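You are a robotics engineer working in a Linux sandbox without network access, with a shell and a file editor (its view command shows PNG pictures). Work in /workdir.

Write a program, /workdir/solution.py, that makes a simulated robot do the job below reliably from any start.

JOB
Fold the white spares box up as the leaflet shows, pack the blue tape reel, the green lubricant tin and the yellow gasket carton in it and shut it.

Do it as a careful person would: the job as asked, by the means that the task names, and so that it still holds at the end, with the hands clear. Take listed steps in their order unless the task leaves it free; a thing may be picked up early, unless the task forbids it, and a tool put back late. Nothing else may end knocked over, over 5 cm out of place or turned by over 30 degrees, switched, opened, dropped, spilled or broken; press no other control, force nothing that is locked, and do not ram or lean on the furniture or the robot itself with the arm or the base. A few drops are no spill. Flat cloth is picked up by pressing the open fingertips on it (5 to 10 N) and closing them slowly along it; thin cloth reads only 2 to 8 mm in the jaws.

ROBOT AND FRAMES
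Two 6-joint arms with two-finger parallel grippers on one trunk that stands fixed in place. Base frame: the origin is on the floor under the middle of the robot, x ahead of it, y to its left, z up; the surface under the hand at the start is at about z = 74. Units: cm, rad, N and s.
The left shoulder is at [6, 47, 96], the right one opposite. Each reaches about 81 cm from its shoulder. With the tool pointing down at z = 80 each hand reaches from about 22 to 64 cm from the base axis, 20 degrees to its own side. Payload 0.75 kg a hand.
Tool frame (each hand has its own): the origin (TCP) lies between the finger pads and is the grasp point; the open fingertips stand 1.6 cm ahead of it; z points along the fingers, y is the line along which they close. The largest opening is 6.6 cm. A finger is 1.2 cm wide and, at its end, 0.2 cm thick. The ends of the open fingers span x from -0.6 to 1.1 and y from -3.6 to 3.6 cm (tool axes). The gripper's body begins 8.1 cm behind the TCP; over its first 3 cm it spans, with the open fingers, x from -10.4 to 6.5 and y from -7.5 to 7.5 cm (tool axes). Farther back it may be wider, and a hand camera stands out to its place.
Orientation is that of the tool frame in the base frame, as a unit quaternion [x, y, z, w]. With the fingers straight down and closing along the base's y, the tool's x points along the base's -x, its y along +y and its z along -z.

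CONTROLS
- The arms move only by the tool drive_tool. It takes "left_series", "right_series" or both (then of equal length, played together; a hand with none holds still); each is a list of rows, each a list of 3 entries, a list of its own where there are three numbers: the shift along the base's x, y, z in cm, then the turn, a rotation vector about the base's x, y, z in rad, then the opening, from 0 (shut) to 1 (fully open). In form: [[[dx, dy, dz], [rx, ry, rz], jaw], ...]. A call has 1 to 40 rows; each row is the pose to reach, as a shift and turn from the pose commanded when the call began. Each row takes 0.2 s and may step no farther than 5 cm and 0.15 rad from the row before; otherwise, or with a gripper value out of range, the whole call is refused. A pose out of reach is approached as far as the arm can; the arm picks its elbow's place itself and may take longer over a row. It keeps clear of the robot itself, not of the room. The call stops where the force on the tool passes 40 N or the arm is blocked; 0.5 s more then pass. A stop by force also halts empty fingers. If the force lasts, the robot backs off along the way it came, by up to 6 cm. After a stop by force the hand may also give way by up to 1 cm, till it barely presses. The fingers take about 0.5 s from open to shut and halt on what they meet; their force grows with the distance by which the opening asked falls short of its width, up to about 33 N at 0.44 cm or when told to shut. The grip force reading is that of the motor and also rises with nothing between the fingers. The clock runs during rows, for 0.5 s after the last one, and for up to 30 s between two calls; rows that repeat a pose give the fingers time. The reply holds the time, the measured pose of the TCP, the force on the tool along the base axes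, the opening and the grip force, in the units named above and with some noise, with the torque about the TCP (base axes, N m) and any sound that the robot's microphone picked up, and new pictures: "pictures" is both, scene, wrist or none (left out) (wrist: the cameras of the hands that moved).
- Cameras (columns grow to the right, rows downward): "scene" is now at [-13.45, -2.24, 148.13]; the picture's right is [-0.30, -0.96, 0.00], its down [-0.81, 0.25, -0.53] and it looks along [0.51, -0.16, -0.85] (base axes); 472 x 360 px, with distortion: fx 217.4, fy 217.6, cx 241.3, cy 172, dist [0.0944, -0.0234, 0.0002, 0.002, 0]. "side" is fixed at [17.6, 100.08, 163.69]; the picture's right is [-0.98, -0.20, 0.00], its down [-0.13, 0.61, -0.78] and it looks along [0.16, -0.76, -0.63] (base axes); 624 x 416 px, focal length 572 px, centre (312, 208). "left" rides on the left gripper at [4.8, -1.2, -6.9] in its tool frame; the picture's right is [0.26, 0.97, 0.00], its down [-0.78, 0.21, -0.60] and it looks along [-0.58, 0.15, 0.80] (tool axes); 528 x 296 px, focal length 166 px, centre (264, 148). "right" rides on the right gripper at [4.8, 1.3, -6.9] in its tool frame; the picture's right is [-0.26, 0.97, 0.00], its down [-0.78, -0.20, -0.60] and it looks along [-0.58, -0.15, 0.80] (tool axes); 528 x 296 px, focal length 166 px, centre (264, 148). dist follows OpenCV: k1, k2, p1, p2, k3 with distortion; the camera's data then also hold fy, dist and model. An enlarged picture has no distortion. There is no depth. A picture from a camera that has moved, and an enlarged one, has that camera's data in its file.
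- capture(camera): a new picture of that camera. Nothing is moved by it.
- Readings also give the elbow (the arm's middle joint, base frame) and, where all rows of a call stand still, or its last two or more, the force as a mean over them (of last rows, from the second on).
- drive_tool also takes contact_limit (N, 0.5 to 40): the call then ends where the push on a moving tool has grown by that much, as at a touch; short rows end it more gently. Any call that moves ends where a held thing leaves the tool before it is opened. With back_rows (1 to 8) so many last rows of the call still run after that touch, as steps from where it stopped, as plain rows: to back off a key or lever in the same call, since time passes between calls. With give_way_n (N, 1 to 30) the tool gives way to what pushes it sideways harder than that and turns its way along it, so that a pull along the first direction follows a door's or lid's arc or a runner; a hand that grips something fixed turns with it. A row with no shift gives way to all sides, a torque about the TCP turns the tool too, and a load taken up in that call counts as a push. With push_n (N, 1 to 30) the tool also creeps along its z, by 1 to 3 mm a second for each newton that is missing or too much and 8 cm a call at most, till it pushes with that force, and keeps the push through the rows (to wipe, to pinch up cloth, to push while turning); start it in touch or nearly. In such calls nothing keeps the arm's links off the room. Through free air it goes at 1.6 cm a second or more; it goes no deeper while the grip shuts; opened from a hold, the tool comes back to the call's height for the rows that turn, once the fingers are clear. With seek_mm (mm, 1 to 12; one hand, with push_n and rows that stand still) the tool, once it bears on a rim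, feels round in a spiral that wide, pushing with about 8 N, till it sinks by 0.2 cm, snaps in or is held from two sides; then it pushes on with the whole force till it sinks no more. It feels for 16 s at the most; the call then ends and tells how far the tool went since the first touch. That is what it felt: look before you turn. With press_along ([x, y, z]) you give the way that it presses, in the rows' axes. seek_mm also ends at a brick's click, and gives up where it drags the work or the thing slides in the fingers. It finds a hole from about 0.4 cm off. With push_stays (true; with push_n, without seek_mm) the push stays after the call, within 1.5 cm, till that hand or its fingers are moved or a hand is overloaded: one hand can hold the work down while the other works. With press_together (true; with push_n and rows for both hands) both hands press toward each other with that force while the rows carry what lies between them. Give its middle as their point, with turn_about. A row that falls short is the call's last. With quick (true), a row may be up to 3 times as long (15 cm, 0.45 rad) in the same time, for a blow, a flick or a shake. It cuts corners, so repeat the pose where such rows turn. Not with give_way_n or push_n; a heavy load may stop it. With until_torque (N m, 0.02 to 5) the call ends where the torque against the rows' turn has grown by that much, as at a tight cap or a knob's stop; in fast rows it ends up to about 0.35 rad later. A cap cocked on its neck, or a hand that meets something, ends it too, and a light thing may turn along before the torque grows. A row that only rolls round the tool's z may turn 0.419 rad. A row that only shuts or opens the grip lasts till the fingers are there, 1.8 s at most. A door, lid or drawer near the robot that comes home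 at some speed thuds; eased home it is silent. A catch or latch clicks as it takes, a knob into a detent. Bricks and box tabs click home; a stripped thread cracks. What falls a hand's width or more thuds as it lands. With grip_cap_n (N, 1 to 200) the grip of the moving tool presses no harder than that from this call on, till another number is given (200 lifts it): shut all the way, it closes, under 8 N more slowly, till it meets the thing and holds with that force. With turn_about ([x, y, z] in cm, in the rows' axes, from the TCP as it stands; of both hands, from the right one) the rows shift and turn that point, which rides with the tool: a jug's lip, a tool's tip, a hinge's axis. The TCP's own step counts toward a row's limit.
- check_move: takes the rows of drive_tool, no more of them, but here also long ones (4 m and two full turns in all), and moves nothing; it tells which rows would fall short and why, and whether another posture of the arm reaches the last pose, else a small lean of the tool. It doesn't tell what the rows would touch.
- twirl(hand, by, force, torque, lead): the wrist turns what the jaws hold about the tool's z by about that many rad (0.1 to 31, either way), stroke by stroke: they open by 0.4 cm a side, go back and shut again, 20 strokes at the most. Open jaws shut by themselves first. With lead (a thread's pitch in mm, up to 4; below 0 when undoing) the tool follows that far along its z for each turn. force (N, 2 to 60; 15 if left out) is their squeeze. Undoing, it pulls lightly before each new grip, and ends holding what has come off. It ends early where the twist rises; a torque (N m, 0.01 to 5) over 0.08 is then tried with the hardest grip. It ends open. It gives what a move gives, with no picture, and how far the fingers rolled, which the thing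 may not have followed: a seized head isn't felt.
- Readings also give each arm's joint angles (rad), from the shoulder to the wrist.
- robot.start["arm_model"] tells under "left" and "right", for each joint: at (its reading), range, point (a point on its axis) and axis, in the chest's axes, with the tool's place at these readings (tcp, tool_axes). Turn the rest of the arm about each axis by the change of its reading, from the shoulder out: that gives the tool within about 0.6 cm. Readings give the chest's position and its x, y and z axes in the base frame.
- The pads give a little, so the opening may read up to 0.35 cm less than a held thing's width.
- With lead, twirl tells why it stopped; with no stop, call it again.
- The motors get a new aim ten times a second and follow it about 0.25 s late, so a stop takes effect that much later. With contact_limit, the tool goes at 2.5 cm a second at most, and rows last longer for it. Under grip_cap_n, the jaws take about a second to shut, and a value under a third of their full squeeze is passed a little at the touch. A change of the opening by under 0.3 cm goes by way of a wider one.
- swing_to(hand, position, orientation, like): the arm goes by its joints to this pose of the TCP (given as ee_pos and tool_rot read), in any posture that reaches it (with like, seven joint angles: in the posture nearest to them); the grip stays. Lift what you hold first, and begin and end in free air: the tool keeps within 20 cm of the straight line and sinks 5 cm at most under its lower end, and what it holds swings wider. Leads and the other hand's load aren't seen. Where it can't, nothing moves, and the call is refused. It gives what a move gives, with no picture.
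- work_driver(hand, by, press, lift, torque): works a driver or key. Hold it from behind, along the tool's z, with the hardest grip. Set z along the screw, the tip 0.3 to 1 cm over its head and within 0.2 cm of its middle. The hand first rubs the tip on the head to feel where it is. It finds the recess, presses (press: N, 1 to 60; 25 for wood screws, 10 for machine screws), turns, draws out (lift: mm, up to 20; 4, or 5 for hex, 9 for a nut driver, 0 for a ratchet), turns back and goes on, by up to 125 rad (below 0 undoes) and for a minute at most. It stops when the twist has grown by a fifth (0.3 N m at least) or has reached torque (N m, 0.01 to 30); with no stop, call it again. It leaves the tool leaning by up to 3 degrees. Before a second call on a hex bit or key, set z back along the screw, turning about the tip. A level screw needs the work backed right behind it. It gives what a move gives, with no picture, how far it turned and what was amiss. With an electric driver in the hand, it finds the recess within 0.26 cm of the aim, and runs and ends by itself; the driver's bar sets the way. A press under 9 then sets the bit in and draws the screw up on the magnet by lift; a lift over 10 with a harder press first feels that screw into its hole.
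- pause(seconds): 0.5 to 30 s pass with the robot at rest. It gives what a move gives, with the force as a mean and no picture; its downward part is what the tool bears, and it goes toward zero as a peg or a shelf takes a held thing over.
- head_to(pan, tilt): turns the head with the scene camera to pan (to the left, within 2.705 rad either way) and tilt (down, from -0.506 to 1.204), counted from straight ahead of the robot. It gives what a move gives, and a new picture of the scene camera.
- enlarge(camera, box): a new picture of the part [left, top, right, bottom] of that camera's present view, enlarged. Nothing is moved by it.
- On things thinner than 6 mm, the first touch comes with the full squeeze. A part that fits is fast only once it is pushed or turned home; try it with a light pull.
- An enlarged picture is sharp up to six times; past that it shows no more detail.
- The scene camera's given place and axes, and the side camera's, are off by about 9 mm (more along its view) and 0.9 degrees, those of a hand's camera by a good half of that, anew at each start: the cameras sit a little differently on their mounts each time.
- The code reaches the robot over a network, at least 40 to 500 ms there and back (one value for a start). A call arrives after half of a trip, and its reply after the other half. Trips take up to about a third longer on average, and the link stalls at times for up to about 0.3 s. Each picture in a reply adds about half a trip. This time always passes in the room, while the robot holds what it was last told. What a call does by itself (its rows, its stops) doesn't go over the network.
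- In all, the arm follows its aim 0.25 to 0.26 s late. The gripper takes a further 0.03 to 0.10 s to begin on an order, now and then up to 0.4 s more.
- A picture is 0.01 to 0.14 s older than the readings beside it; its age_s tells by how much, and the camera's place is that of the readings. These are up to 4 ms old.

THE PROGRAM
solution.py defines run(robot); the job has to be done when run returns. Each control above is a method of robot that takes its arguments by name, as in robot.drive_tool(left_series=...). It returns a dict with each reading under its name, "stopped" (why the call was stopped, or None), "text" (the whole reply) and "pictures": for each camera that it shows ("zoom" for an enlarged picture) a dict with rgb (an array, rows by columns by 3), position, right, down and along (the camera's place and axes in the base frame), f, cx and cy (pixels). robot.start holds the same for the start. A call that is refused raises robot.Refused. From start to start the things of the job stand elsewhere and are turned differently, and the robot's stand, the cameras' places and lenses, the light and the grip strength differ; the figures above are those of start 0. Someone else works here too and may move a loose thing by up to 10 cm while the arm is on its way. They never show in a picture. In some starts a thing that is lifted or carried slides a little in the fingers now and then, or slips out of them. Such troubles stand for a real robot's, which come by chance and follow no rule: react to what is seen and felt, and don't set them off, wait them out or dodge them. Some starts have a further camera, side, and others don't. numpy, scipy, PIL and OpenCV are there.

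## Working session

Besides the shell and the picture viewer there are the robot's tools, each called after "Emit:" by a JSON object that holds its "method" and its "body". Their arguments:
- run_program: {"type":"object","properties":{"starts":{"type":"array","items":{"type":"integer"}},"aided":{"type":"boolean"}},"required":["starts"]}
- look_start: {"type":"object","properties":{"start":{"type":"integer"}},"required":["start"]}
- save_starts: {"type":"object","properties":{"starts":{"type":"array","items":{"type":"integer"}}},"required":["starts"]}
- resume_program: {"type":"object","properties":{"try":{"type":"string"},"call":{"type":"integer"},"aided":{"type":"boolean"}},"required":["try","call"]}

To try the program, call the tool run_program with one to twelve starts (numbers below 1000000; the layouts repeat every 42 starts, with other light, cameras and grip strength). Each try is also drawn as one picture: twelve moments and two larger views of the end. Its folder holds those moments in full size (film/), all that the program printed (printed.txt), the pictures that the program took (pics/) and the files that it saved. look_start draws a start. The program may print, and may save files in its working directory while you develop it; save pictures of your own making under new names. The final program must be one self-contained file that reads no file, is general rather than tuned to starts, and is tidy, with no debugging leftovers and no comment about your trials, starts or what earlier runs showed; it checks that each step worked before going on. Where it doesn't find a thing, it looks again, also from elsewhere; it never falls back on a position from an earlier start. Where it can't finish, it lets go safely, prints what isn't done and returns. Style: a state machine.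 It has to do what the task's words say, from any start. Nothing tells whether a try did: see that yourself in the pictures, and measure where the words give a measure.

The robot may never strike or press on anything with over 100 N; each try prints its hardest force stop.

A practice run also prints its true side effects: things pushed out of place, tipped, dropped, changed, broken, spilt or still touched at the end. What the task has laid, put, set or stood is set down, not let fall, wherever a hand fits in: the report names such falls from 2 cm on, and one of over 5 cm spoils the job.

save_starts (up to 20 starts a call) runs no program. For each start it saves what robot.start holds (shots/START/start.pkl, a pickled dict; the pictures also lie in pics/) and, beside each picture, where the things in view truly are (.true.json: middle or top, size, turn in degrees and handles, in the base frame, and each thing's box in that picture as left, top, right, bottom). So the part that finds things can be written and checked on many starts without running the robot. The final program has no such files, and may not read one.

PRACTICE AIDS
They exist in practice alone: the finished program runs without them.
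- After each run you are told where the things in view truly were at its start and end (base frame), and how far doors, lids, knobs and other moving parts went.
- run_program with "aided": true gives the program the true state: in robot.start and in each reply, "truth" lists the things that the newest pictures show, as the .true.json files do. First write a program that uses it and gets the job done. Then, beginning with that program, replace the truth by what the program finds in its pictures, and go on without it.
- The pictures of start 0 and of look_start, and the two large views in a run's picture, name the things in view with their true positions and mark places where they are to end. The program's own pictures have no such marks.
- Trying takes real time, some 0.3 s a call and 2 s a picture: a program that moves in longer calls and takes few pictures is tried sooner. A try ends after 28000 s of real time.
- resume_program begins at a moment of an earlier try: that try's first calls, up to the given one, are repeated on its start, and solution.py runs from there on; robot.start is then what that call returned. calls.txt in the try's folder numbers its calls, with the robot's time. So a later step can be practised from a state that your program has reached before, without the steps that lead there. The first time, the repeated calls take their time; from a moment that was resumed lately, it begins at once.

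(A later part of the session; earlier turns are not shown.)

Emit:
{"method": "run_program", "body": {"starts": [10], "aided": true}}

```text
start 10: the program crashed; ended at 0 s after 0 calls; force stops 0; side effects: none; picture: runs/023_start10/film.png
truly, at the start (base frame, cm): white spares box middle [44.9, 10.3, 74.1], turned 3.0 degrees; blue tape reel middle [32.3, -7.4, 74.8], turned -166.0 degrees; white spares box inside top [44.9, 10.5, 74.3], turned 3.0 degrees; green lubricant tin middle [44.9, -12.2, 74.9], turned -114.0 degrees; yellow gasket carton middle [62.5, -13.3, 74.9], turned -23.0 degrees; black diffuser middle [36.1, -29.2, 75.2], turned -90.0 degrees; black diffuser middle [27.3, -29.2, 75.2], turned -90.0 degrees; white spares box left back ear middle [33.2, 17.8, 74.1], turned to 0.0 degrees (shut 90.0, open 0.0); white spares box left front ear middle [34.0, 1.5, 74.1], turned to -0.0 degrees (shut 90.0, open 0.0); white spares box left side middle [33.6, 9.8, 74.1], turned to 0.0 degrees (shut 90.0, open 0.0); white spares box inner wall middle [45.5, -2.7, 74.1], turned to 0.0 degrees (shut 90.0, open 0.0); white spares box left lid wing middle [33.9, 25.7, 74.1], turned to 0.0 degrees (shut 90.0, open 0.0); black diffuser middle [44.9, -29.2, 75.2], turned -90.0 degrees; white spares box wall top middle [45.4, -0.2, 74.1], turned to -0.0 degrees (shut 90.0, open 0.0); white spares box back wall middle [44.5, 18.4, 74.1], turned to -0.0 degrees (shut 90.0, open 0.0); white spares box front wall middle [45.3, 2.2, 74.1], turned to -0.0 degrees (shut 90.0, open 0.0)
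truly, at the end (base frame, cm): white spares box middle [44.9, 10.3, 74.1], turned 3.0 degrees; blue tape reel middle [32.3, -7.4, 74.8], turned -166.0 degrees; white spares box inside top [44.9, 10.5, 74.3], turned 3.0 degrees; green lubricant tin middle [44.9, -12.2, 74.9], turned -114.0 degrees; yellow gasket carton middle [62.5, -13.3, 74.9], turned -23.0 degrees; black diffuser middle [36.1, -29.2, 75.2], turned -90.0 degrees; black diffuser middle [27.3, -29.2, 75.2], turned -90.0 degrees; white spares box left back ear middle [33.2, 17.8, 74.1], turned to 0.0 degrees (shut 90.0, open 0.0); white spares box left front ear middle [34.0, 1.5, 74.1], turned to -0.0 degrees (shut 90.0, open 0.0); white spares box left side middle [33.6, 9.8, 74.1], turned to 0.0 degrees (shut 90.0, open 0.0); white spares box inner wall middle [45.5, -2.7, 74.1], turned to 0.0 degrees (shut 90.0, open 0.0); white spares box left lid wing middle [33.9, 25.7, 74.1], turned to 0.0 degrees (shut 90.0, open 0.0); black diffuser middle [44.9, -29.2, 75.2], turned -90.0 degrees; white spares box wall top middle [45.4, -0.2, 74.1], turned to -0.0 degrees (shut 90.0, open 0.0); white spares box back wall middle [44.5, 18.4, 74.1], turned to -0.0 degrees (shut 90.0, open 0.0); white spares box front wall middle [45.3, 2.2, 74.1], turned to -0.0 degrees (shut 90.0, open 0.0)
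truly, parts that move: white spares box left back ear turns from 90 (shut) to 0 (open) degrees: 0 at the start, 0 to 0 on the way, 0 at the end; white spares box left front ear turns from 90 (shut) to 0 (open) degrees: -0 at the start, -0 to -0 on the way, -0 at the end; white spares box left side turns from 90 (shut) to 0 (open) degrees: 0 at the start, 0 to 0 on the way, 0 at the end; white spares box inner wall turns from 90 (shut) to 0 (open) degrees: 0 at the start, 0 to 0 on the way, 0 at the end; white spares box left lid wing turns from 90 (shut) to 0 (open) degrees: 0 at the start, 0 to 0 on the way, 0 at the end; white spares box wall top turns from 90 (shut) to 0 (open) degrees: -0 at the start, -0 to -0 on the way, -0 at the end; white spares box back wall turns from 90 (shut) to 0 (open) degrees: -0 at the start, -0 to -0 on the way, -0 at the end; white spares box front wall turns from 90 (shut) to 0 (open) degrees: -0 at the start, -0 to -0 on the way, -0 at the end
Traceback (most recent call last):
  File "solution.py", line 718, in <module>
    class Job(Bench):
              ^^^^^
NameError: name 'Bench' is not defined
```

```bash
cd /workdir; ls; cat build.sh; wc -l src/*; cat /tmp/e.py
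```

```text
build.sh
cache
pics
runs
shots
solution.py
src
start0
tools
#!/bin/bash
# build.sh [experiment file]
cd /workdir
cat src/head.py src/vision.py src/arm.py src/find.py src/calib.py $(ls src/work.py src/steps.py 2>/dev/null) > solution.py
if [ -n "$1" ]; then cat src/dbg.py "$@" >> solution.py; fi
python3 -c "import ast;ast.parse(open('/workdir/solution.py').read())"
  199 src/arm.py
   42 src/base0.py
  140 src/calib.py
   67 src/dbg.py
   33 src/exp0.py
   35 src/find.py
   17 src/geom0.py
   41 src/head.py
   27 src/kin0.py
   97 src/steps.py
  285 src/vision.py
  118 src/work.py
 1101 total
def run(robot):
    b=begin(robot); rig=b.rig; L,Rr=b.left,b.right; robot=b.robot
    b.park(Rr)
    b.drag(L,np.array([37,11.5])); b.look(); mark(b,'a')
    for s,n in((-1,'sideL'),(1,'sideR')):
        C=[np.array([s*9.15,v,0]) for v in (0,3,-3)]
        b.lift(C,s*U,4.37); b.look()
        b.fold(C,s*U,4.37,b.box.angles[n],138); b.look(); mark(b,n)
```

```bash
cd /workdir; cat src/head.py src/vision.py src/arm.py
```

```text
"""Folds the white spares box, packs three things in it and shuts it. Units: cm, degrees for creases, else rad."""
import cv2
import numpy as np
from scipy.spatial.transform import Rotation as Rot

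TABLE = 74.0
HANDS = ('left', 'right')
TIP = np.array([0.3, 0.0, 1.6])      # the middle of the fingertips, from the TCP in tool axes
OPENING = 6.6


class Failed(Exception):
    """A step that could not be done."""


def turn(rotvec):
    return cv2.Rodrigues(np.array(rotvec, float))[0]


def rotvec(R):
    return Rot.from_matrix(R).as_rotvec()


def unit(v):
    v = np.array(v, float)
    return v / np.linalg.norm(v)


def axes(z, x):
    """The tool's axes with the fingers along z and the hand camera's side toward x."""
    z = unit(z)
    x = unit(np.array(x, float) - z * np.dot(x, z))
    return np.c_[x, np.cross(z, x), z]


def lean(degrees, toward):
    """The direction that leans so far from straight down toward a level direction."""
    t = np.radians(degrees)
    return np.r_[unit(toward[:2]) * np.sin(t), -np.cos(t)]


# ---------------------------------------------------------------- the card model
# Box frame: origin on the table under the middle of the base, u to the right, v toward the lid, w up.
CARD = 0.28


def mirror(points):
    return [(-u, v) for u, v in points][::-1]


def both(points):
    return points + mirror(points)


_SIDE = [(9.15, -5.57), (13.52, -5.57), (13.52, 5.57), (9.15, 5.57)]
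_EAR_B = [(9.42, 5.57), (13.37, 5.57), (13.37, 8.55), (12.32, 10.56), (9.42, 10.56)]
_EAR_F = [(9.42, -5.57), (9.42, -11.09), (12.32, -11.09), (13.37, -9.1), (13.37, -5.57)]
_WING = [(8.7, 10.8), (9.3, 10.9), (10.0, 11.3), (11.0, 12.45), (12.25, 14.6), (12.25, 18.92), (8.7, 20.27)]
# name: (parent, a point of the crease, its axis, outline)
PANELS = {
    'base': (None, (0, 0), (1, 0), both([(9.15, -5.91), (9.15, 5.91)])),
    'sideR': ('base', (9.15, 0), (0, -1), _SIDE),
    'sideL': ('base', (-9.15, 0), (0, 1), mirror(_SIDE)),
    'earBR': ('sideR', (11, 5.57), (1, 0), _EAR_B),
    'earBL': ('sideL', (-11, 5.57), (1, 0), mirror(_EAR_B)),
    'earFR': ('sideR', (11, -5.57), (-1, 0), _EAR_F),
    'earFL': ('sideL', (-11, -5.57), (-1, 0), mirror(_EAR_F)),
    'front': ('base', (0, -5.91), (-1, 0), both([(9.3, -10.22), (9.3, -5.91)])),
    'top': ('front', (0, -10.22), (-1, 0), both([(8.9, -10.88), (8.9, -10.22)])),
    'inner': ('top', (0, -10.88), (-1, 0), both([(8.7, -14.92), (8.9, -10.88)])),
    'back': ('base', (0, 5.91), (1, 0), both([(9.15, 5.91), (9.15, 10.22)])),
    'lid': ('back', (0, 10.22), (1, 0), both([(8.8, 10.22), (8.8, 21.0)])),
    'wingR': ('lid', (8.7, 15), (0, -1), _WING),
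    'wingL': ('lid', (-8.7, 15), (0, 1), mirror(_WING)),
    'flap': ('lid', (0, 21.0), (1, 0), both([(8.2, 21.0), (7.1, 24.45)])),
}
NAMES = list(PANELS)
HINGES = NAMES[1:]


def lineage(name):
    return [] if name == 'base' else lineage(PANELS[name][0]) + [name]


def panel_frames(angles):
    """For each panel the turn and shift that carry its flat points to the folded box (angles in degrees)."""
    frames = {'base': (np.eye(3), np.zeros(3))}
    for name in HINGES:
        parent, point, axis, _ = PANELS[name]
        R0, t0 = frames[parent]
        pivot = np.array([*point, CARD / 2])
        R = turn(np.array([*axis, 0.0]) * np.radians(angles.get(name, 0.0)))
        frames[name] = (R0 @ R, t0 + R0 @ (pivot - R @ pivot))
    return frames


def folded(angles, name, u, v, w=CARD / 2):
    R, t = panel_frames(angles)[name]
    return R @ np.array([u, v, w]) + t


def _outline_samples(spacing=0.5):
    rows = []
    for k, name in enumerate(NAMES):
        poly = np.array(PANELS[name][3], float)
        for a, b in zip(poly, np.roll(poly, -1, 0)):
            length = np.linalg.norm(b - a)
            n = int(length / spacing)
            for s in (np.arange(n) + 0.5) / max(n, 1):
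                p, d = a + s * (b - a), (b - a) / length
                if name == 'inner' and p[1] < -14.9 and 3.1 < abs(p[0]) < 6.9:
                    if not 3.7 < abs(p[0]) < 6.3:
                        continue
                    p = p - [0, 0.33]
                rows.append([k, *p, *d])
    return np.array(rows)


def _half_planes(name):
    poly = cv2.convexHull(np.array(PANELS[name][3], np.float32))[:, 0].astype(float)
    d = np.roll(poly, -1, 0) - poly
    normal = np.c_[d[:, 1], -d[:, 0]] / np.linalg.norm(d, axis=1)[:, None]
    return normal, np.sum(normal * poly, 1)


SAMPLES = _outline_samples()
HALF_PLANES = [_half_planes(name) for name in NAMES]
MOVED_BY = np.array([[h in lineage(name) for h in HINGES] for name in NAMES])


def ray_hits(frames, eye, points):
    """Per point and panel, where the ray from the eye meets it (1 is at the point); inf where it misses."""
    out = np.full((len(points), len(NAMES)), np.inf)
    for k, name in enumerate(NAMES):
        R, t = frames[name]
        e, d = R.T @ (eye - t), (points - eye) @ R
        s = (CARD / 2 - e[2]) / np.where(np.abs(d[:, 2]) < 1e-9, 1e-9, d[:, 2])
        normal, offset = HALF_PLANES[k]
        inside = np.all((e[:2] + s[:, None] * d[:, :2]) @ normal.T < offset + 0.05, 1) & (s > 0)
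        out[inside, k] = s[inside]
    return out


# ---------------------------------------------------------------- cameras
class View:
    """A picture with its camera. A fit may move the camera about `pivot`, as far as `slack` (cm, rad) allows."""

    def __init__(self, pic, slack=(1e-3, 1e-5), pivot=None):
        self.rgb = np.asarray(pic['rgb'])
        self.R = Rot.from_matrix(np.c_[pic['right'], pic['down'], pic['along']]).as_matrix()
        self.eye = np.array(pic['position'], float)
        self.f = np.array([pic['f'], pic.get('fy', pic['f'])])
        self.c = np.array([pic['cx'], pic['cy']]) - 0.5
        self.dist = pic.get('dist')
        self.slack = slack
        self.pivot = self.eye.copy() if pivot is None else np.array(pivot, float)
        self.twist = np.zeros(6)
        log = np.log(self.rgb.astype(np.float32) + 6)
        self.light = cv2.GaussianBlur((log[..., 1] + log[..., 2]) / 2, (0, 0), 0.7)
        self.brown = cv2.GaussianBlur(log[..., 0] - log[..., 2], (0, 0), 1.0)
        self.white = np.percentile(self.light[::2, ::2], 97)
        self.tint = np.median(self.brown[self.light > self.white - 0.35])
        robot = ((self.light < self.white - 1.0) & (self.brown < self.tint + 0.2)).astype(np.uint8)
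        robot = cv2.morphologyEx(robot, cv2.MORPH_OPEN, np.ones((7, 7), np.uint8))
        self.hidden = cv2.dilate(robot, np.ones((5, 5), np.uint8)).astype(np.float32)

    def pose(self):
        R = turn(self.twist[3:])
        return R @ self.R, self.pivot + self.twist[:3] + R @ (self.eye - self.pivot)

    def project(self, points):
        R, eye = self.pose()
        d = (np.asarray(points, float) - eye) @ R
        z = np.maximum(d[..., 2], 1e-3)
        x, y = d[..., 0] / z, d[..., 1] / z
        if self.dist is not None:
            k1, k2, p1, p2, k3 = self.dist
            r = np.minimum(x * x + y * y, 3.0)
            g = 1 + r * (k1 + r * (k2 + r * k3))
            x, y = x * g + 2 * p1 * x * y + p2 * (r + 2 * x * x), y * g + p1 * (r + 2 * y * y) + 2 * p2 * x * y
        return np.stack([x, y], -1) * self.f + self.c

    def sample(self, image, px):
        px = px.astype(np.float32)
        return cv2.remap(image, px[..., 0], px[..., 1], cv2.INTER_LINEAR, borderMode=cv2.BORDER_REPLICATE)

    def inside(self, px, margin=2):
        h, w = self.rgb.shape[:2]
        return (px[..., 0] > margin) & (px[..., 0] < w - 1 - margin) & (px[..., 1] > margin) & (px[..., 1] < h - 1 - margin)


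class Box:
    """Where the box is (R, origin) and how far each crease is folded (degrees)."""

    def __init__(self, origin, yaw, angles=None):
        self.origin = np.array(origin, float)
        self.R = turn([0, 0, yaw])
        self.angles = {h: 0.0 for h in HINGES}
        self.angles.update(angles or {})

    def copy(self):
        other = Box(self.origin, 0, self.angles)
        other.R = self.R.copy()
        return other

    @property
    def yaw(self):
        return np.arctan2(self.R[1, 0], self.R[0, 0])

    def world(self, p):
        return np.asarray(p, float) @ self.R.T + self.origin

    def local(self, p):
        return (np.asarray(p, float) - self.origin) @ self.R


def visible_edges(box, view):
    """The outline points that the view shows: panel, place, pixel, outward pixel normal, and whether table lies beyond."""
    frames = panel_frames(box.angles)
    eye = box.local(view.pose()[1])
    k = SAMPLES[:, 0].astype(int)
    R = np.array([frames[n][0] for n in NAMES])[k]
    t = np.array([frames[n][1] for n in NAMES])[k]
    mid = np.einsum('nij,nj->ni', R, np.c_[SAMPLES[:, 1:3], np.full(len(k), CARD / 2)]) + t
    along = np.einsum('nij,nj->ni', R[:, :, :2], SAMPLES[:, 3:5])
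    ray = eye - mid
    ray /= np.linalg.norm(ray, axis=1)[:, None]
    facing = np.sum(R[:, :, 2] * ray, 1)
    point = mid + R[:, :, 2] * (np.sign(facing) * CARD / 2)[:, None]
    out = np.cross(along, ray) * np.sign(facing)[:, None]
    out /= np.linalg.norm(out, axis=1)[:, None] + 1e-9
    rows = np.arange(len(k))
    span = np.linalg.norm(eye - mid, axis=1)
    hits = ray_hits(frames, eye, mid - 0.1 * out)
    hits[rows, k] = np.inf
    seen = (hits.min(1) > 1 - 0.12 / span) & (np.abs(facing) > 0.15)
    beyond = (ray_hits(frames, eye, mid + 0.45 * out).min(1) - 1) * span
    near = (ray_hits(frames, eye, mid + 0.15 * out).min(1) - 1) * span
    table = np.isinf(beyond) & np.isinf(near)
    seen &= table | (np.minimum(beyond, near) > 1.2)
    world = box.world(point)
    px = view.project(world)
    normal = view.project(box.world(point + 0.05 * out)) - px
    tangent = view.project(box.world(point + 0.05 * along)) - px
    tangent /= np.linalg.norm(tangent, axis=1)[:, None] + 1e-9
    normal -= tangent * np.sum(normal * tangent, 1)[:, None]
    normal /= np.linalg.norm(normal, axis=1)[:, None] + 1e-9
    seen &= view.inside(px) & ((world - view.pose()[1]) @ view.pose()[0][:, 2] > 2)
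    seen &= view.sample(view.hidden, px[None])[0] < 0.5
    return k[seen], world[seen], px[seen], normal[seen], table[seen]


def edge_scores(view, px, normal, table, steps):
    """How much each step along the normal looks like the card's edge (0 to 1)."""
    pad = 4
    s = np.arange(steps[0] - pad, steps[-1] + pad + 1)
    line = px[:, None] + s[None, :, None] * normal[:, None]
    light, brown = view.sample(view.light, line), view.sample(view.brown, line)
    n = len(steps)

    def at(a, d):
        return a[:, pad + d:pad + d + n]

    drop = at(light, -1) - at(light, 1)
    wide = at(light, -3) - at(light, 3)
    browner = np.maximum(at(brown, 3), at(brown, 4)) - at(brown, -3)
    on_table = np.clip(wide / 0.4, 0, 1) * np.clip((browner - 0.08) / 0.15, 0, 1) * np.clip(drop / 0.3, 0, 1)
    pale = np.minimum(at(light, -4), at(light, 4)) > view.white - 0.95
    on_card = 0.6 * np.clip((np.abs(drop) - 0.02) / 0.1, 0, 1) * pale * (np.abs(browner) < 0.25)
    strength = np.where(table[:, None], drop, np.abs(drop))
    left, right = np.roll(strength, 1, 1), np.roll(strength, -1, 1)
    peak = (strength >= left) & (strength > right)
    peak[:, [0, -1]] = False
    shift = np.clip(0.5 * (left - right) / np.minimum(left + right - 2 * strength, -1e-6), -0.5, 0.5)
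    score = np.where(table[:, None], on_table, on_card) * peak * view.inside(line[:, pad:pad + n])
    return score, steps + shift


def fit(box, views, pose_slack=(1e-3, 1e-3, 1e-3, 1e-5, 1e-5, 1e-5), angle_slack=None, reach=1.5, rounds=14):
    """Moves the box, its creases and the cameras till the model's edges lie on those in the pictures.

    Returns the share of the edge points that found an edge, their number, and the covariance of the unknowns."""
    free = list(angle_slack or {})
    nb = 6 + len(free)
    sigma = np.concatenate([pose_slack, np.radians([angle_slack[h] for h in free])]
                           + [np.repeat(v.slack, 3) if len(v.slack) == 2 else v.slack for v in views])
    x = np.concatenate([np.zeros(nb)] + [v.twist for v in views])
    columns = [HINGES.index(h) for h in free]
    for step in range(rounds):
        width = max(reach * 0.68 ** step, 0.03)
        H, g = np.diag(1 / sigma ** 2), -x / sigma ** 2
        frames = panel_frames(box.angles)
        found = total = 0
        for i, view in enumerate(views):
            k, world, px, normal, table = visible_edges(box, view)
            if len(k) == 0:
                continue
            grad = np.stack([np.sum((view.project(world + 0.01 * e) - px) * normal, 1) for e in np.eye(3)], 1) / 0.01
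            spread = np.maximum(width * np.linalg.norm(grad, axis=1), 0.7)
            far = int(min(3 * spread.max(), 70)) + 2
            score, offset = edge_scores(view, px, normal, table, np.arange(-far, far + 1))
            like = score * np.exp(-0.5 * (offset / spread[:, None]) ** 2)
            mass = like.sum(1)
            residual = (like * offset).sum(1) / (mass + 1e-9)
            weight = mass / (mass + 0.15) / (spread ** 2 + 0.5) * 0.4
            J = np.zeros((len(k), len(x)))
            J[:, :3], J[:, 3:6] = grad, np.cross(world - box.origin, grad)
            for j, h in enumerate(free):
                R, t = frames[h]
                pivot, axis = box.world(R @ [*PANELS[h][1], CARD / 2] + t), box.R @ R @ [*PANELS[h][2], 0]
                J[:, 6 + j] = np.cross(world - pivot, grad) @ axis * MOVED_BY[k, columns[j]]
            c = nb + 6 * i
            J[:, c:c + 3], J[:, c + 3:c + 6] = -grad, -np.cross(world - view.pivot - view.twist[:3], grad)
            H += J.T @ (J * weight[:, None])
            g += J.T @ (weight * residual)
            found += np.sum(mass > 0.2)
            total += len(k)
        d = np.linalg.solve(H, g)
        x += d
        box.origin = box.origin + d[:3]
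        box.R = turn(d[3:6]) @ box.R
        for j, h in enumerate(free):
            box.angles[h] += np.degrees(d[6 + j])
        for i, view in enumerate(views):
            view.twist = x[nb + 6 * i:nb + 6 * i + 6].copy()
    return found / max(total, 1), found, np.linalg.inv(H)


# ---------------------------------------------------------------- arms
JOINTS = [0, 1, 3, 4, 5, 6]
STIFFNESS = np.array([43, 265, 227, 10.4, 37, 10.4]) * 100      # of the joints, N cm / rad


class Arm:
    """One arm: its kinematics, what was last commanded, and how its readings differ from the truth."""

    def __init__(self, start, hand):
        model = start['arm_model'][hand]
        chest, origin = np.array(start['chest axes']).T, np.array(start['chest position'])
        self.hand = hand
        self.home = np.array(model['at'])[JOINTS]
        self.limits = np.array(model['range'])[JOINTS] + [0.04, -0.04]
        self.points = np.array(model['point'])[JOINTS] @ chest.T + origin
        self.axes = np.array([unit(chest @ a) for a in np.array(model['axis'])[JOINTS]])
        self.R0 = Rot.from_matrix(chest @ np.array(model['tool_axes']).T).as_matrix()
        self.p0 = chest @ model['tcp'] + origin + self.R0 @ TIP
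        self.offsets = np.zeros(6)      # true joint angles less their readings
        self.mount = np.zeros(6)        # true hand camera less its given place, in tool axes
        self.read(start)
        self.jaw = min(1.0, self.width / OPENING)
        self.restart()

    def read(self, reply):
        self.q = np.array(reply[self.hand + '_joint angles'])[JOINTS] + self.offsets
        self.width = reply[self.hand + '_gripper_width']
        self.force = np.array(reply.get(self.hand + '_mean force', reply[self.hand + '_wrist_force']))
        self.tip, self.R = self.forward(self.q)[:2]

    def restart(self):
        """The robot takes the measured pose for the commanded one."""
        self.sent = self.q - self.offsets
        self.goal = self.q.copy()
        self.lead = np.zeros(6)
        self.push, self.pushing = np.zeros(3), 0

    def command(self, q, width=0.0):
        """The joint angles to command, so that the hand is at the true posture q and the finger `pushing` pushes."""
        arm = self.forward(q)[1][:, 1] * self.pushing * width / 2
        return q - self.offsets + self.lead + self.jacobian(q).T @ np.r_[self.push, np.cross(arm, self.push)] / STIFFNESS

    def forward(self, q):
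        """Fingertip place, tool axes, and the joints' places and axes."""
        R, t, points, dirs = np.eye(3), np.zeros(3), [], []
        for point, axis, angle in zip(self.points, self.axes, q - self.home):
            points.append(R @ point + t)
            dirs.append(R @ axis)
            step = turn(axis * angle)
            t, R = t + R @ (point - step @ point), R @ step
        return R @ self.p0 + t, R @ self.R0, np.array(points), np.array(dirs)

    def jacobian(self, q):
        tip, _, points, dirs = self.forward(q)
        return np.r_[np.cross(dirs, tip - points).T, dirs.T]

    def solve(self, tip, R, seed):
        """Joint angles near the seed for this pose, or None."""
        q = np.array(seed, float)
        for _ in range(50):
            p, S, points, dirs = self.forward(q)
            error = np.r_[tip - p, 20 * rotvec(R @ S.T)]
            if np.linalg.norm(error) < 0.02:
                return q
            J = np.r_[np.cross(dirs, p - points).T, 20 * dirs.T]
            step = np.linalg.solve(J.T @ J + 0.5 * np.eye(6), J.T @ error)
            q = np.clip(q + step * min(1, 0.4 / np.abs(step).max()), *self.limits.T)
        return None

    def posture(self, tip, R):
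        """Joint angles for this pose with the elbow up and the forearm rolled least, or None."""
        wrist = tip - R[:, 2] * np.linalg.norm(self.p0 - self.points[4]) - self.points[1]
        if np.linalg.norm(wrist) > 60.0:
            return None
        was = self.points[4] - self.points[1]
        seed = np.array([0, 0.6, 1.3, 0, 1.0, 0])
        seed[0] = self.home[0] + self.axes[0, 2] * (np.arctan2(wrist[1], wrist[0]) - np.arctan2(was[1], was[0]))
        S, dirs = self.forward(seed)[1::2]
        x = S.T @ R[:, 0]
        seed[5] = np.clip(np.arctan2(x[1], x[0]) * np.sign(dirs[5] @ S[:, 2]), -2.9, 2.9)
        return self.solve(tip, R, seed)

    def finger(self, side):
        """The tip of the finger on the tool's +y (1) or -y (-1) side."""
        return self.tip + side * self.width / 2 * self.R[:, 1]

    def view(self, pic, q=None, slack=(0.12, 0.005), offsets=None):
        """The hand camera's picture, placed where the camera truly is."""
        q = self.q if q is None else q
        tip, R = self.forward(q)[:2]
        read_tip, read_R = self.forward(q - self.offsets)[:2]
        view = View(pic, slack, tip)
        mount = turn(self.mount[3:])
        view.R = R @ mount @ read_R.T @ view.R
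        view.eye = tip + R @ (self.mount[:3] + mount @ read_R.T @ (view.eye - read_tip))
        return view


class Rig:
    """Both arms. Moves are given as true joint angles; `lead` is what the command runs ahead of them."""

    def __init__(self, robot):
        self.robot = robot
        self.arms = {hand: Arm(robot.start, hand) for hand in HANDS}
        self.reply = robot.start

    def take(self, reply):
        self.reply = reply
        for arm in self.arms.values():
            arm.read(reply)
        return reply

    def play(self, series, **options):
        """Plays {arm: [(joint angles to command, jaw), ...]}; returns why it was stopped, or None."""
        count = max(len(rows) for rows in series.values())
        for first in range(0, count, 40):
            for arm, rows in series.items():
                rows = (rows + rows[-1:] * count)[first:min(first + 40, count)]
                tip0, R0 = arm.forward(arm.sent)[:2]
                out = []
                for q, jaw in rows:
                    tip, R = arm.forward(q)[:2]
                    shift = tip - tip0 - (R - R0) @ TIP
                    out.append([shift.tolist(), rotvec(R @ R0.T).tolist(), float(np.clip(jaw, 0, 1))])
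                options[arm.hand + '_series'] = out
                arm.sent, arm.jaw = rows[-1][0].copy(), rows[-1][1]
            stopped = self.take(self.robot.drive_tool(**options))['stopped']
            if stopped:
                for arm in self.arms.values():
                    if arm in series or 'force' in stopped:
                        arm.restart()
                return stopped
        return None

    def rows(self, arm, waypoints, step, hold=0):
        """Rows through commanded (joint angles, jaw), none longer than `step`."""
        rows, q0 = [], arm.sent
        for q, jaw in waypoints:
            (p0, R0), (p1, R1) = arm.forward(q0)[:2], arm.forward(q)[:2]
            n = max(np.linalg.norm(p1 - p0) / step, np.linalg.norm(rotvec(R1 @ R0.T)) / min(0.1, 0.06 * step),
                    np.abs(q - q0).max() / min(0.09, 0.06 * step), 1)
            n = int(np.ceil(n))
            rows += [(q0 + (q - q0) * i / n, jaw) for i in range(1, n + 1)]
            q0 = q
        return rows + rows[-1:] * hold

    def line(self, arm, poses, seed=None):
        """True joint angles along straight lines through these (tip, R); R may be None to keep it."""
        q = arm.goal if seed is None else seed
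        out = []
        for tip, R in poses:
            p0, R0 = arm.forward(q)[:2]
            R = R0 if R is None else R
            spin = rotvec(R @ R0.T)
            n = int(np.ceil(max(np.linalg.norm(tip - p0) / 2.0, np.linalg.norm(spin) / 0.1, 1)))
            for i in range(1, n + 1):
                q = arm.solve(p0 + (tip - p0) * i / n, turn(spin * i / n) @ R0, q)
                if q is None:
                    raise Failed(f'the {arm.hand} hand cannot reach {np.round(tip, 1)}')
                out.append(q)
        return out

    def follow(self, arm, path, step=1.0, width=None, hold=0, **options):
        """Goes through true joint angles; width is the opening to ask, one for all or one for each."""
        arm.goal = path[-1].copy()
        widths = np.broadcast_to(arm.jaw * OPENING if width is None else width, len(path))
        waypoints = [(arm.command(q, w or arm.width), w / OPENING) for q, w in zip(path, widths)]
        return self.play({arm: self.rows(arm, waypoints, step, hold)}, **options)

    def move(self, arm, *poses, **options):
        return self.follow(arm, self.line(arm, poses), **options)

    def shift(self, arm, by, **options):
        return self.move(arm, (arm.forward(arm.goal)[0] + by, None), **options)

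    def settle(self, arm, within=0.12, tries=5, weight=(1, 1, 1)):
        """Leads the command on till the fingertips are at their goal."""
        for _ in range(tries):
            tip, R = arm.forward(arm.goal)[:2]
            error = (tip - arm.tip) * weight
            if np.linalg.norm(error) < within:
                return True
            spin = rotvec(R @ arm.R.T)
            spin *= 0.5 * (np.linalg.norm(spin) > 0.02)
            J = arm.jacobian(arm.q) * np.repeat([1, 20], 3)[:, None]
            arm.lead += np.linalg.solve(J.T @ J + 2 * np.eye(6), J.T @ np.r_[0.85 * error, 20 * spin])
            arm.lead = np.clip(arm.lead, -0.15, 0.15)
            self.follow(arm, [arm.goal])
        return False

    def grip(self, arm, width, hold=1, **options):
        return self.follow(arm, [arm.goal], width=width, hold=hold, **options)

    def bear(self, arm, force, finger=0, **options):
        """Lets the fingertips, or the one on this side, push with this force where they are."""
        arm.push, arm.pushing = np.array(force, float), finger
        return self.follow(arm, [arm.goal], **options)
```

```bash
cd /workdir; cat src/work.py src/steps.py src/dbg.py
```

```text
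# ---------------------------------------------------------------- working at the box
UP, U, V = np.eye(3)[[2, 0, 1]]
DOWN = axes(-UP, -U)


def astride(at, out, width, tilt, side, sway):
    """The pose with one fingertip at a place and the other so far toward `out`, raised by the tilt.

    That other finger is on this side of the tool, and the hand sways about the line of the tips."""
    t, s = np.radians([tilt, sway])
    y = out * np.cos(t) + UP * np.sin(t)
    z = turn(y * s) @ (out * np.sin(t) - UP * np.cos(t))
    return at + y * width / 2 + UP * 0.5 * abs(np.sin(s)), np.c_[np.cross(side * y, z), side * y, z]


def back_off(pose, by):
    return pose[0] - by * pose[1][:, 2], pose[1]


def raised(pose, by):
    return pose[0] + by * UP, pose[1]


class Bench:
    """The robot together with what it knows of the box. Places are in the box frame unless named otherwise."""

    def __init__(self, robot):
        self.robot = robot
        self.rig = Rig(robot)
        self.left, self.right = (self.rig.arms[h] for h in HANDS)
        self.box = self.cal = self.scene = None

    def park(self, arm):
        side = 1 if arm is self.left else -1
        arm.push, arm.lead = np.zeros(3), np.zeros(6)
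        self.rig.follow(arm, [arm.posture(np.array([30, side * 42, 102.0]), DOWN)], step=3.5, width=OPENING)

    def enlarge(self, points, margin=10):
        px = self.scene.project(points)
        size = np.array(self.scene.rgb.shape[1::-1])
        low, high = np.clip(px.min(0) - margin, 0, size - 20), np.clip(px.max(0) + margin, 20, size)
        return self.robot.enlarge(camera='scene', box=[int(v) for v in (*low, *high)])['pictures']['zoom']

    def calibrate(self):
        rig = self.rig
        for arm in rig.arms.values():
            self.park(arm)
        self.scene = View(rig.take(self.robot.head_to(pan=0.25, tilt=0.95))['pictures']['scene'])
        self.box, score = find_blank(self.scene)
        outline = np.c_[SAMPLES[:, 1:3], np.zeros(len(SAMPLES))]
        self.cal = cal = Calibration(rig, self.box, self.enlarge(self.box.world(outline)))
        cal.refine([0])
        for arm in rig.arms.values():
            mounts = []
            for q in cal.postures(arm, 5):
                rig.follow(arm, [q], step=3.5, hold=1, pictures='wrist')
                cal.add(arm, rig.reply['pictures'][arm.hand])
                if len(mounts) < 2:
                    pic = self.robot.enlarge(camera=arm.hand, box=[164, 60, 364, 172])['pictures']['zoom']
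                    mount, share = camera_on_fingers(arm, pic)
                    if share > 0.85:
                        mounts.append(mount)
                        cal.fingers[arm.hand] = np.mean(mounts, 0)
                cal.refine([len(cal.shots) - 1])
            self.park(arm)
        print(cal.refine())

    # -- poses in the box frame
    def pose(self, tip, R=None):
        return self.box.world(tip), None if R is None else self.box.R @ R

    def tip(self, arm, finger=0):
        return self.box.local(arm.finger(finger))

    def other(self, arm):
        return self.right if arm is self.left else self.left

    def strain(self, arm, poses):
        """How badly the arm would do with these poses, and its posture at the first."""
        first = q = arm.posture(*self.pose(*poses[0]))
        worst = 0
        for pose in poses:
            q = None if q is None else arm.solve(*self.pose(*pose), q)
            if q is None:
                return np.inf, None
            margins = np.abs(arm.limits - q[:, None]).min(1) / [0.1, 0.06, 0.1, 0.2, 0.1, 0.3]
            worst = max(worst, np.sum(np.exp(-margins)) * 3 + np.exp((0.7 - q[2]) / 0.15) + np.exp((0.3 - abs(q[4])) / 0.1)
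                        + (q[3] / 2) ** 2 + np.exp((1 - clearance(*self.pose(*pose))) / 0.5))
        return worst, first

    def choose(self, options):
        """Of (arm, poses, cost, choice) the one with the least strain: its arm, first posture and choice."""
        rated = [(*self.strain(arm, poses), arm, cost, choice) for arm, poses, cost, choice in options]
        strain, q, arm, cost, choice = min(rated, key=lambda r: r[0] + r[3])
        print('   choose', arm.hand, choice, round(strain, 2), q)
        if strain > 20:
            raise Failed('no hand reaches the work')
        return arm, q, choice

    def travel(self, arm, q, width=None):
        """Goes by the joints to a posture in free air, by way of a higher one if need be."""
        arm.push, arm.lead = np.zeros(3), np.zeros(6)
        self.rig.follow(arm, [q], step=3.5, width=width)

    def go(self, arm, *poses, **options):
        return self.rig.move(arm, *[self.pose(*pose) for pose in poses], **options)

    def trace(self, arm, poses, widths, **options):
        """Goes through poses that lie close together, each with its opening."""
        path = [arm.goal]
        for pose in poses:
            path.append(self.rig.line(arm, [self.pose(*pose)], path[-1])[-1])
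        return self.rig.follow(arm, path[1:], width=widths, **options)

    def bear(self, arm, force, finger=0, **options):
        return self.rig.bear(arm, self.box.R @ np.array(force, float), finger, **options)


# ---------------------------------------------------------------- the folds
PIN_FORCE, PINCH_FORCE = 18.0, 8.0


def pinch_width(depth, length, angle, tilt):
    """The opening that holds a flap at this angle, with the other finger so deep inside its crease."""
    a, t = np.radians([angle, tilt])
    y, z = np.array([np.cos(t), np.sin(t)]), np.array([-np.sin(t), np.cos(t)])
    root = np.array([depth, -CARD / 2]) + CARD / 2 * np.array([np.sin(a), -np.cos(a)])
    along = np.array([np.cos(a), np.sin(a)])
    if angle < tilt + 88:
        return (root + length * along) @ y
    return (root - along * (root @ z) / (along @ z)) @ y


class Job(Bench):
    def stand_astride(self, places, out, tilts):
        """Brings a hand, open, to stand with one fingertip on one of these places and the other toward `out`."""
        options = []
        for arm in (self.left, self.right):
            for k, at in enumerate(places):
                for side in (1, -1):
                    for sway in (0, -10, 10, -20, 20):
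                        poses = [astride(at, out, OPENING, tilts[0], side, sway), astride(at, out, 3, tilts[1], side, sway)]
                        options.append((arm, [raised(poses[0], 7)] + poses, (sway / 15) ** 2 + 0.2 * k, (k, side, sway)))
        arm, q, (k, side, sway) = self.choose(options)
        if self.other(arm).tip[2] < 100:
            self.park(self.other(arm))
        self.travel(arm, q, OPENING)
        pose = astride(places[k], out, OPENING, tilts[0], side, sway)
        self.go(arm, raised(pose, 0.9), step=2)
        self.rig.settle(arm)
        self.go(arm, pose)
        return arm, side, sway

    def pivot(self, arm, out, side, sway, moves, **options):
        """Keeps the inner fingertip where it is and takes the hand through (opening asked, opening, tilt)."""
        at = self.tip(arm, -side) - UP * 0.5 * abs(np.sin(np.radians(sway)))
        arm.lead[:] = 0
        poses = [astride(at, out, width, tilt, side, sway) for _, width, tilt in moves]
        return self.trace(arm, poses, [m[0] for m in moves], **options)

    def leave(self, arm):
        arm.push = np.zeros(3)
        self.rig.move(arm, (arm.tip - 1.0 * arm.R[:, 2] + 0.5 * UP, None), (arm.tip - 6 * arm.R[:, 2] + 3 * UP, None), step=2)

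    def lift(self, creases, out, length):
        """Bends a flap that lies flat up a little: one finger pins the card, the other grips the flap's edge and rises."""
        depth = OPENING - length - 0.5
        arm, side, sway = self.stand_astride([c - depth * out + CARD * UP for c in creases], out, (-2.4, 38))
        self.bear(arm, -7 * UP); self.log(arm)
        width = OPENING - 1.0
        self.pivot(arm, out, side, sway, [(width, width, -2.8)], hold=1, grip_cap_n=PINCH_FORCE); self.log(arm)
        self.bear(arm, -PIN_FORCE * UP, -side); self.log(arm)
        for tilt in (6, 18, 30, 40):
            self.pivot(arm, out, side, sway, [(0, arm.width - 0.1, tilt)], step=0.7); self.log(arm)
        self.look()
        self.pivot(arm, out, side, sway, [(OPENING, OPENING, 36)], hold=1); self.log(arm)
        self.leave(arm)

    def fold(self, creases, out, length, start, angle, depth=4.0, most=40):
        """Folds a flap that stands off the table over to this angle, between a pinning finger and a pushing one."""
        depth = min(depth, OPENING - 0.6 - length * max(np.cos(np.radians(start)), 0))
        arm, side, sway = self.stand_astride([c - depth * out + CARD * UP for c in creases], out, (3, most))
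        self.bear(arm, -PIN_FORCE * UP, -side); self.log(arm)
        moves, last = [], OPENING
        for a in np.arange(start, angle + 0.1, 1.0):
            tilt = np.interp(a, [start, start + 65], [3, most])
            width = pinch_width(depth, length, a, tilt)
            if width < last - 0.4:
                moves.append((width, width, tilt))
                last = width
        moves[-1] = (width, width, tilt)
        for part in np.array_split(moves, 3):
            self.pivot(arm, out, side, sway, part, step=0.6, grip_cap_n=12); self.log(arm)
        self.look()
        self.pivot(arm, out, side, sway, [(w, w, most) for w in np.linspace(width, OPENING, 6)[1:]], step=0.8); self.log(arm)
        self.leave(arm)

    def drag(self, arm, to):
        """Slides the flat blank so that its middle comes to this place."""
        R = self.box.R.T @ axes(-UP, [-1, 0, 0])
        pose = (np.array([0, 3, CARD]), R)
        self.travel(arm, arm.posture(*self.pose(*raised(pose, 7))), 3.0)
        self.go(arm, raised(pose, 0.3), step=2)
        self.rig.bear(arm, -12 * UP); self.log(arm)
        goal = arm.tip + np.r_[to - self.box.origin[:2], 0]
        for _ in range(20):
            way = (goal - arm.tip) * [1, 1, 0]
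            if np.linalg.norm(way) < 0.4:
                break
            arm.push = 6 * unit(way) - 12 * UP
            self.rig.move(arm, (arm.tip + way * min(1, 4 / np.linalg.norm(way)), None), step=0.8); self.log(arm)
        self.rig.move(arm, (arm.tip, None)); self.rig.bear(arm, -4 * UP)
        self.leave(arm)


import pickle, os
np.set_printoptions(precision=2,suppress=True,linewidth=200)
def save(o,n): pickle.dump(o,open(n+'.pkl','wb'))
def truth(r):
    t=r.get('truth') or []
    return {x['name']:x for x in (t['things'] if isinstance(t,dict) else t)}
class Dev(Job):
    def setup(s):
        key='/workdir/cache/'+'_'.join(str(v) for v in s.robot.start['right_ee_pos'])+'.pkl'
        s.cams=dict(s.robot.start['pictures']); s.T={}; s.now={}
        if not os.path.exists(key):
            s.calibrate()
            pickle.dump(([(a.offsets,a.mount) for a in (s.left,s.right)],s.cal.scene,s.box.origin,s.box.yaw,s.cal.fingers),open(key,'wb'))
        else:
            A,sc,o,yaw,fi=pickle.load(open(key,'rb'))
            for a,(off,m) in zip((s.left,s.right),A): a.offsets,a.mount=off,m; a.read(s.robot.start); a.restart()
            s.scene=View(s.rig.take(s.robot.head_to(pan=0.25,tilt=0.95))['pictures']['scene'])
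            s.box=Box(o,yaw); s.cal=Calibration(s.rig,s.box,None); s.cal.scene=sc; s.cal.fingers=fi
        s.off=s.box.origin-np.r_[truth(s.robot.start)['white spares box']['centre'][:2],s.box.origin[2]] if truth(s.robot.start) else 0
        print('box',s.off,s.box.origin,np.degrees(s.box.yaw).round(1))
    def log(s,a,m=''):
        print(m,a.hand[0],'tip',s.tip(a,-1),s.tip(a,1),'goal',s.box.local(a.forward(a.goal)[0]),'F',(s.box.R.T@a.force).round(0),'w',a.width,'ff',s.rig.reply[a.hand+'_finger_force'])
    def see(s,at=(0,0,2),rad=16,cam='side'):
        v=View(s.cams[cam]) if cam=='side' else s.scene
        P=s.box.world(at); q=v.project(P); w=v.f[0]*rad/((P-v.eye)@v.R[:,2]); H,W=v.rgb.shape[:2]; h=w*H/W
        x=np.clip(q[0],w,W-w); y=np.clip(q[1],h,H-h)
        r=s.robot.enlarge(camera=cam,box=[int(x-w),int(y-h),int(x+w),int(y+h)]); s.tell(r); return r
    def tell(s,r):
        T=truth(r); s.T.update(T); b=T.get('white spares box')
        now={SHORT[n[17:]]:t['now'] for n,t in T.items() if 'now' in t and 'spares' in n}; s.now.update(now)
        if T: print('   see',b and (b['centre'],b['yaw'],b['tilt']),{k:round(v) for k,v in now.items() if abs(v)>0.6})
    def look(s,*a,**k):
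        P=s.box.world([[u,v,w] for u in(-14,14) for v in (-16,25) for w in (0,5)])
        px=s.scene.project(P); size=np.array(s.scene.rgb.shape[1::-1]); lo,hi=np.clip(px.min(0)-5,0,size-20),np.clip(px.max(0)+5,20,size)
        r=s.robot.enlarge(camera='scene',box=[int(v) for v in (*lo,*hi)]); s.tell(r); T=truth(r)
        save((s.box.origin,s.box.R,s.box.angles,s.cal.scene,r['pictures']['zoom'],T,[(a.q,a.width,a.offsets) for a in (s.left,s.right)]),f'look{s.robot.n:03d}')
        t=T['white spares box']; s.box.angles.update(s.now); fr=panel_frames(s.box.angles)
        ax=[np.arctan2(x['axis'][1],x['axis'][0])-np.arctan2(*PANELS[SHORT[n[17:]]][2][::-1]) for n,x in T.items() if 'now' in x and 'spares' in n and SHORT[n[17:]] in('back','front','sideL','sideR','lid','flap')]
        yaw=np.angle(np.mean(np.exp(1j*np.array(ax)))) if ax else np.radians(t['yaw'])
        s.box.origin=np.r_[t['centre'][:2],s.box.origin[2]]+s.off; s.box.R=turn([0,0,yaw])
SHORT={'back wall':'back','left back ear':'earBL','right back ear':'earBR','left front ear':'earFL','right front ear':'earFR','left side':'sideL','right side':'sideR','lid':'lid','left lid wing':'wingL','right lid wing':'wingR','front wall':'front','wall top':'top','inner wall':'inner','lid flap':'flap'}
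class Tap:
    def __init__(s,robot,n=0): s.r=robot; s.n=n; s.start=robot.start; s.Refused=robot.Refused
    def __getattr__(s,k):
        f=getattr(s.r,k)
        def g(**a):
            s.n+=1; r=f(**a)
            for l in r.get('text','').split('\n'):
                if any(w in l for w in ('sound','hear','click','thud')): print('   SOUND',s.n,l[:200])
            if r.get('stopped'): print('   STOP',s.n,r['stopped'][:110])
            return r
        return g
def register():
    import sys,types
    m=sys.modules['sol']=types.ModuleType('sol')
    for k,v in list(globals().items()):
        if isinstance(v,type) and v.__module__ in (__name__,'sol'): v.__module__='sol'; setattr(m,k,v)
def mark(b,name):
    t=b.robot; b.robot=b.rig.robot=None
    pickle.dump((b,t.n),open(f'/workdir/cache/ck_{name}.pkl','wb')); b.robot=b.rig.robot=t; print('== mark',name,'call',t.n)
def begin(robot,name=None,cls=None):
    register()
    if name is None:
        b=(cls or Dev)(Tap(robot)); b.setup(); return b
    b,n=pickle.load(open(f'/workdir/cache/ck_{name}.pkl','rb')); b.robot=b.rig.robot=Tap(robot,n); b.rig.take(robot.start); return b
```

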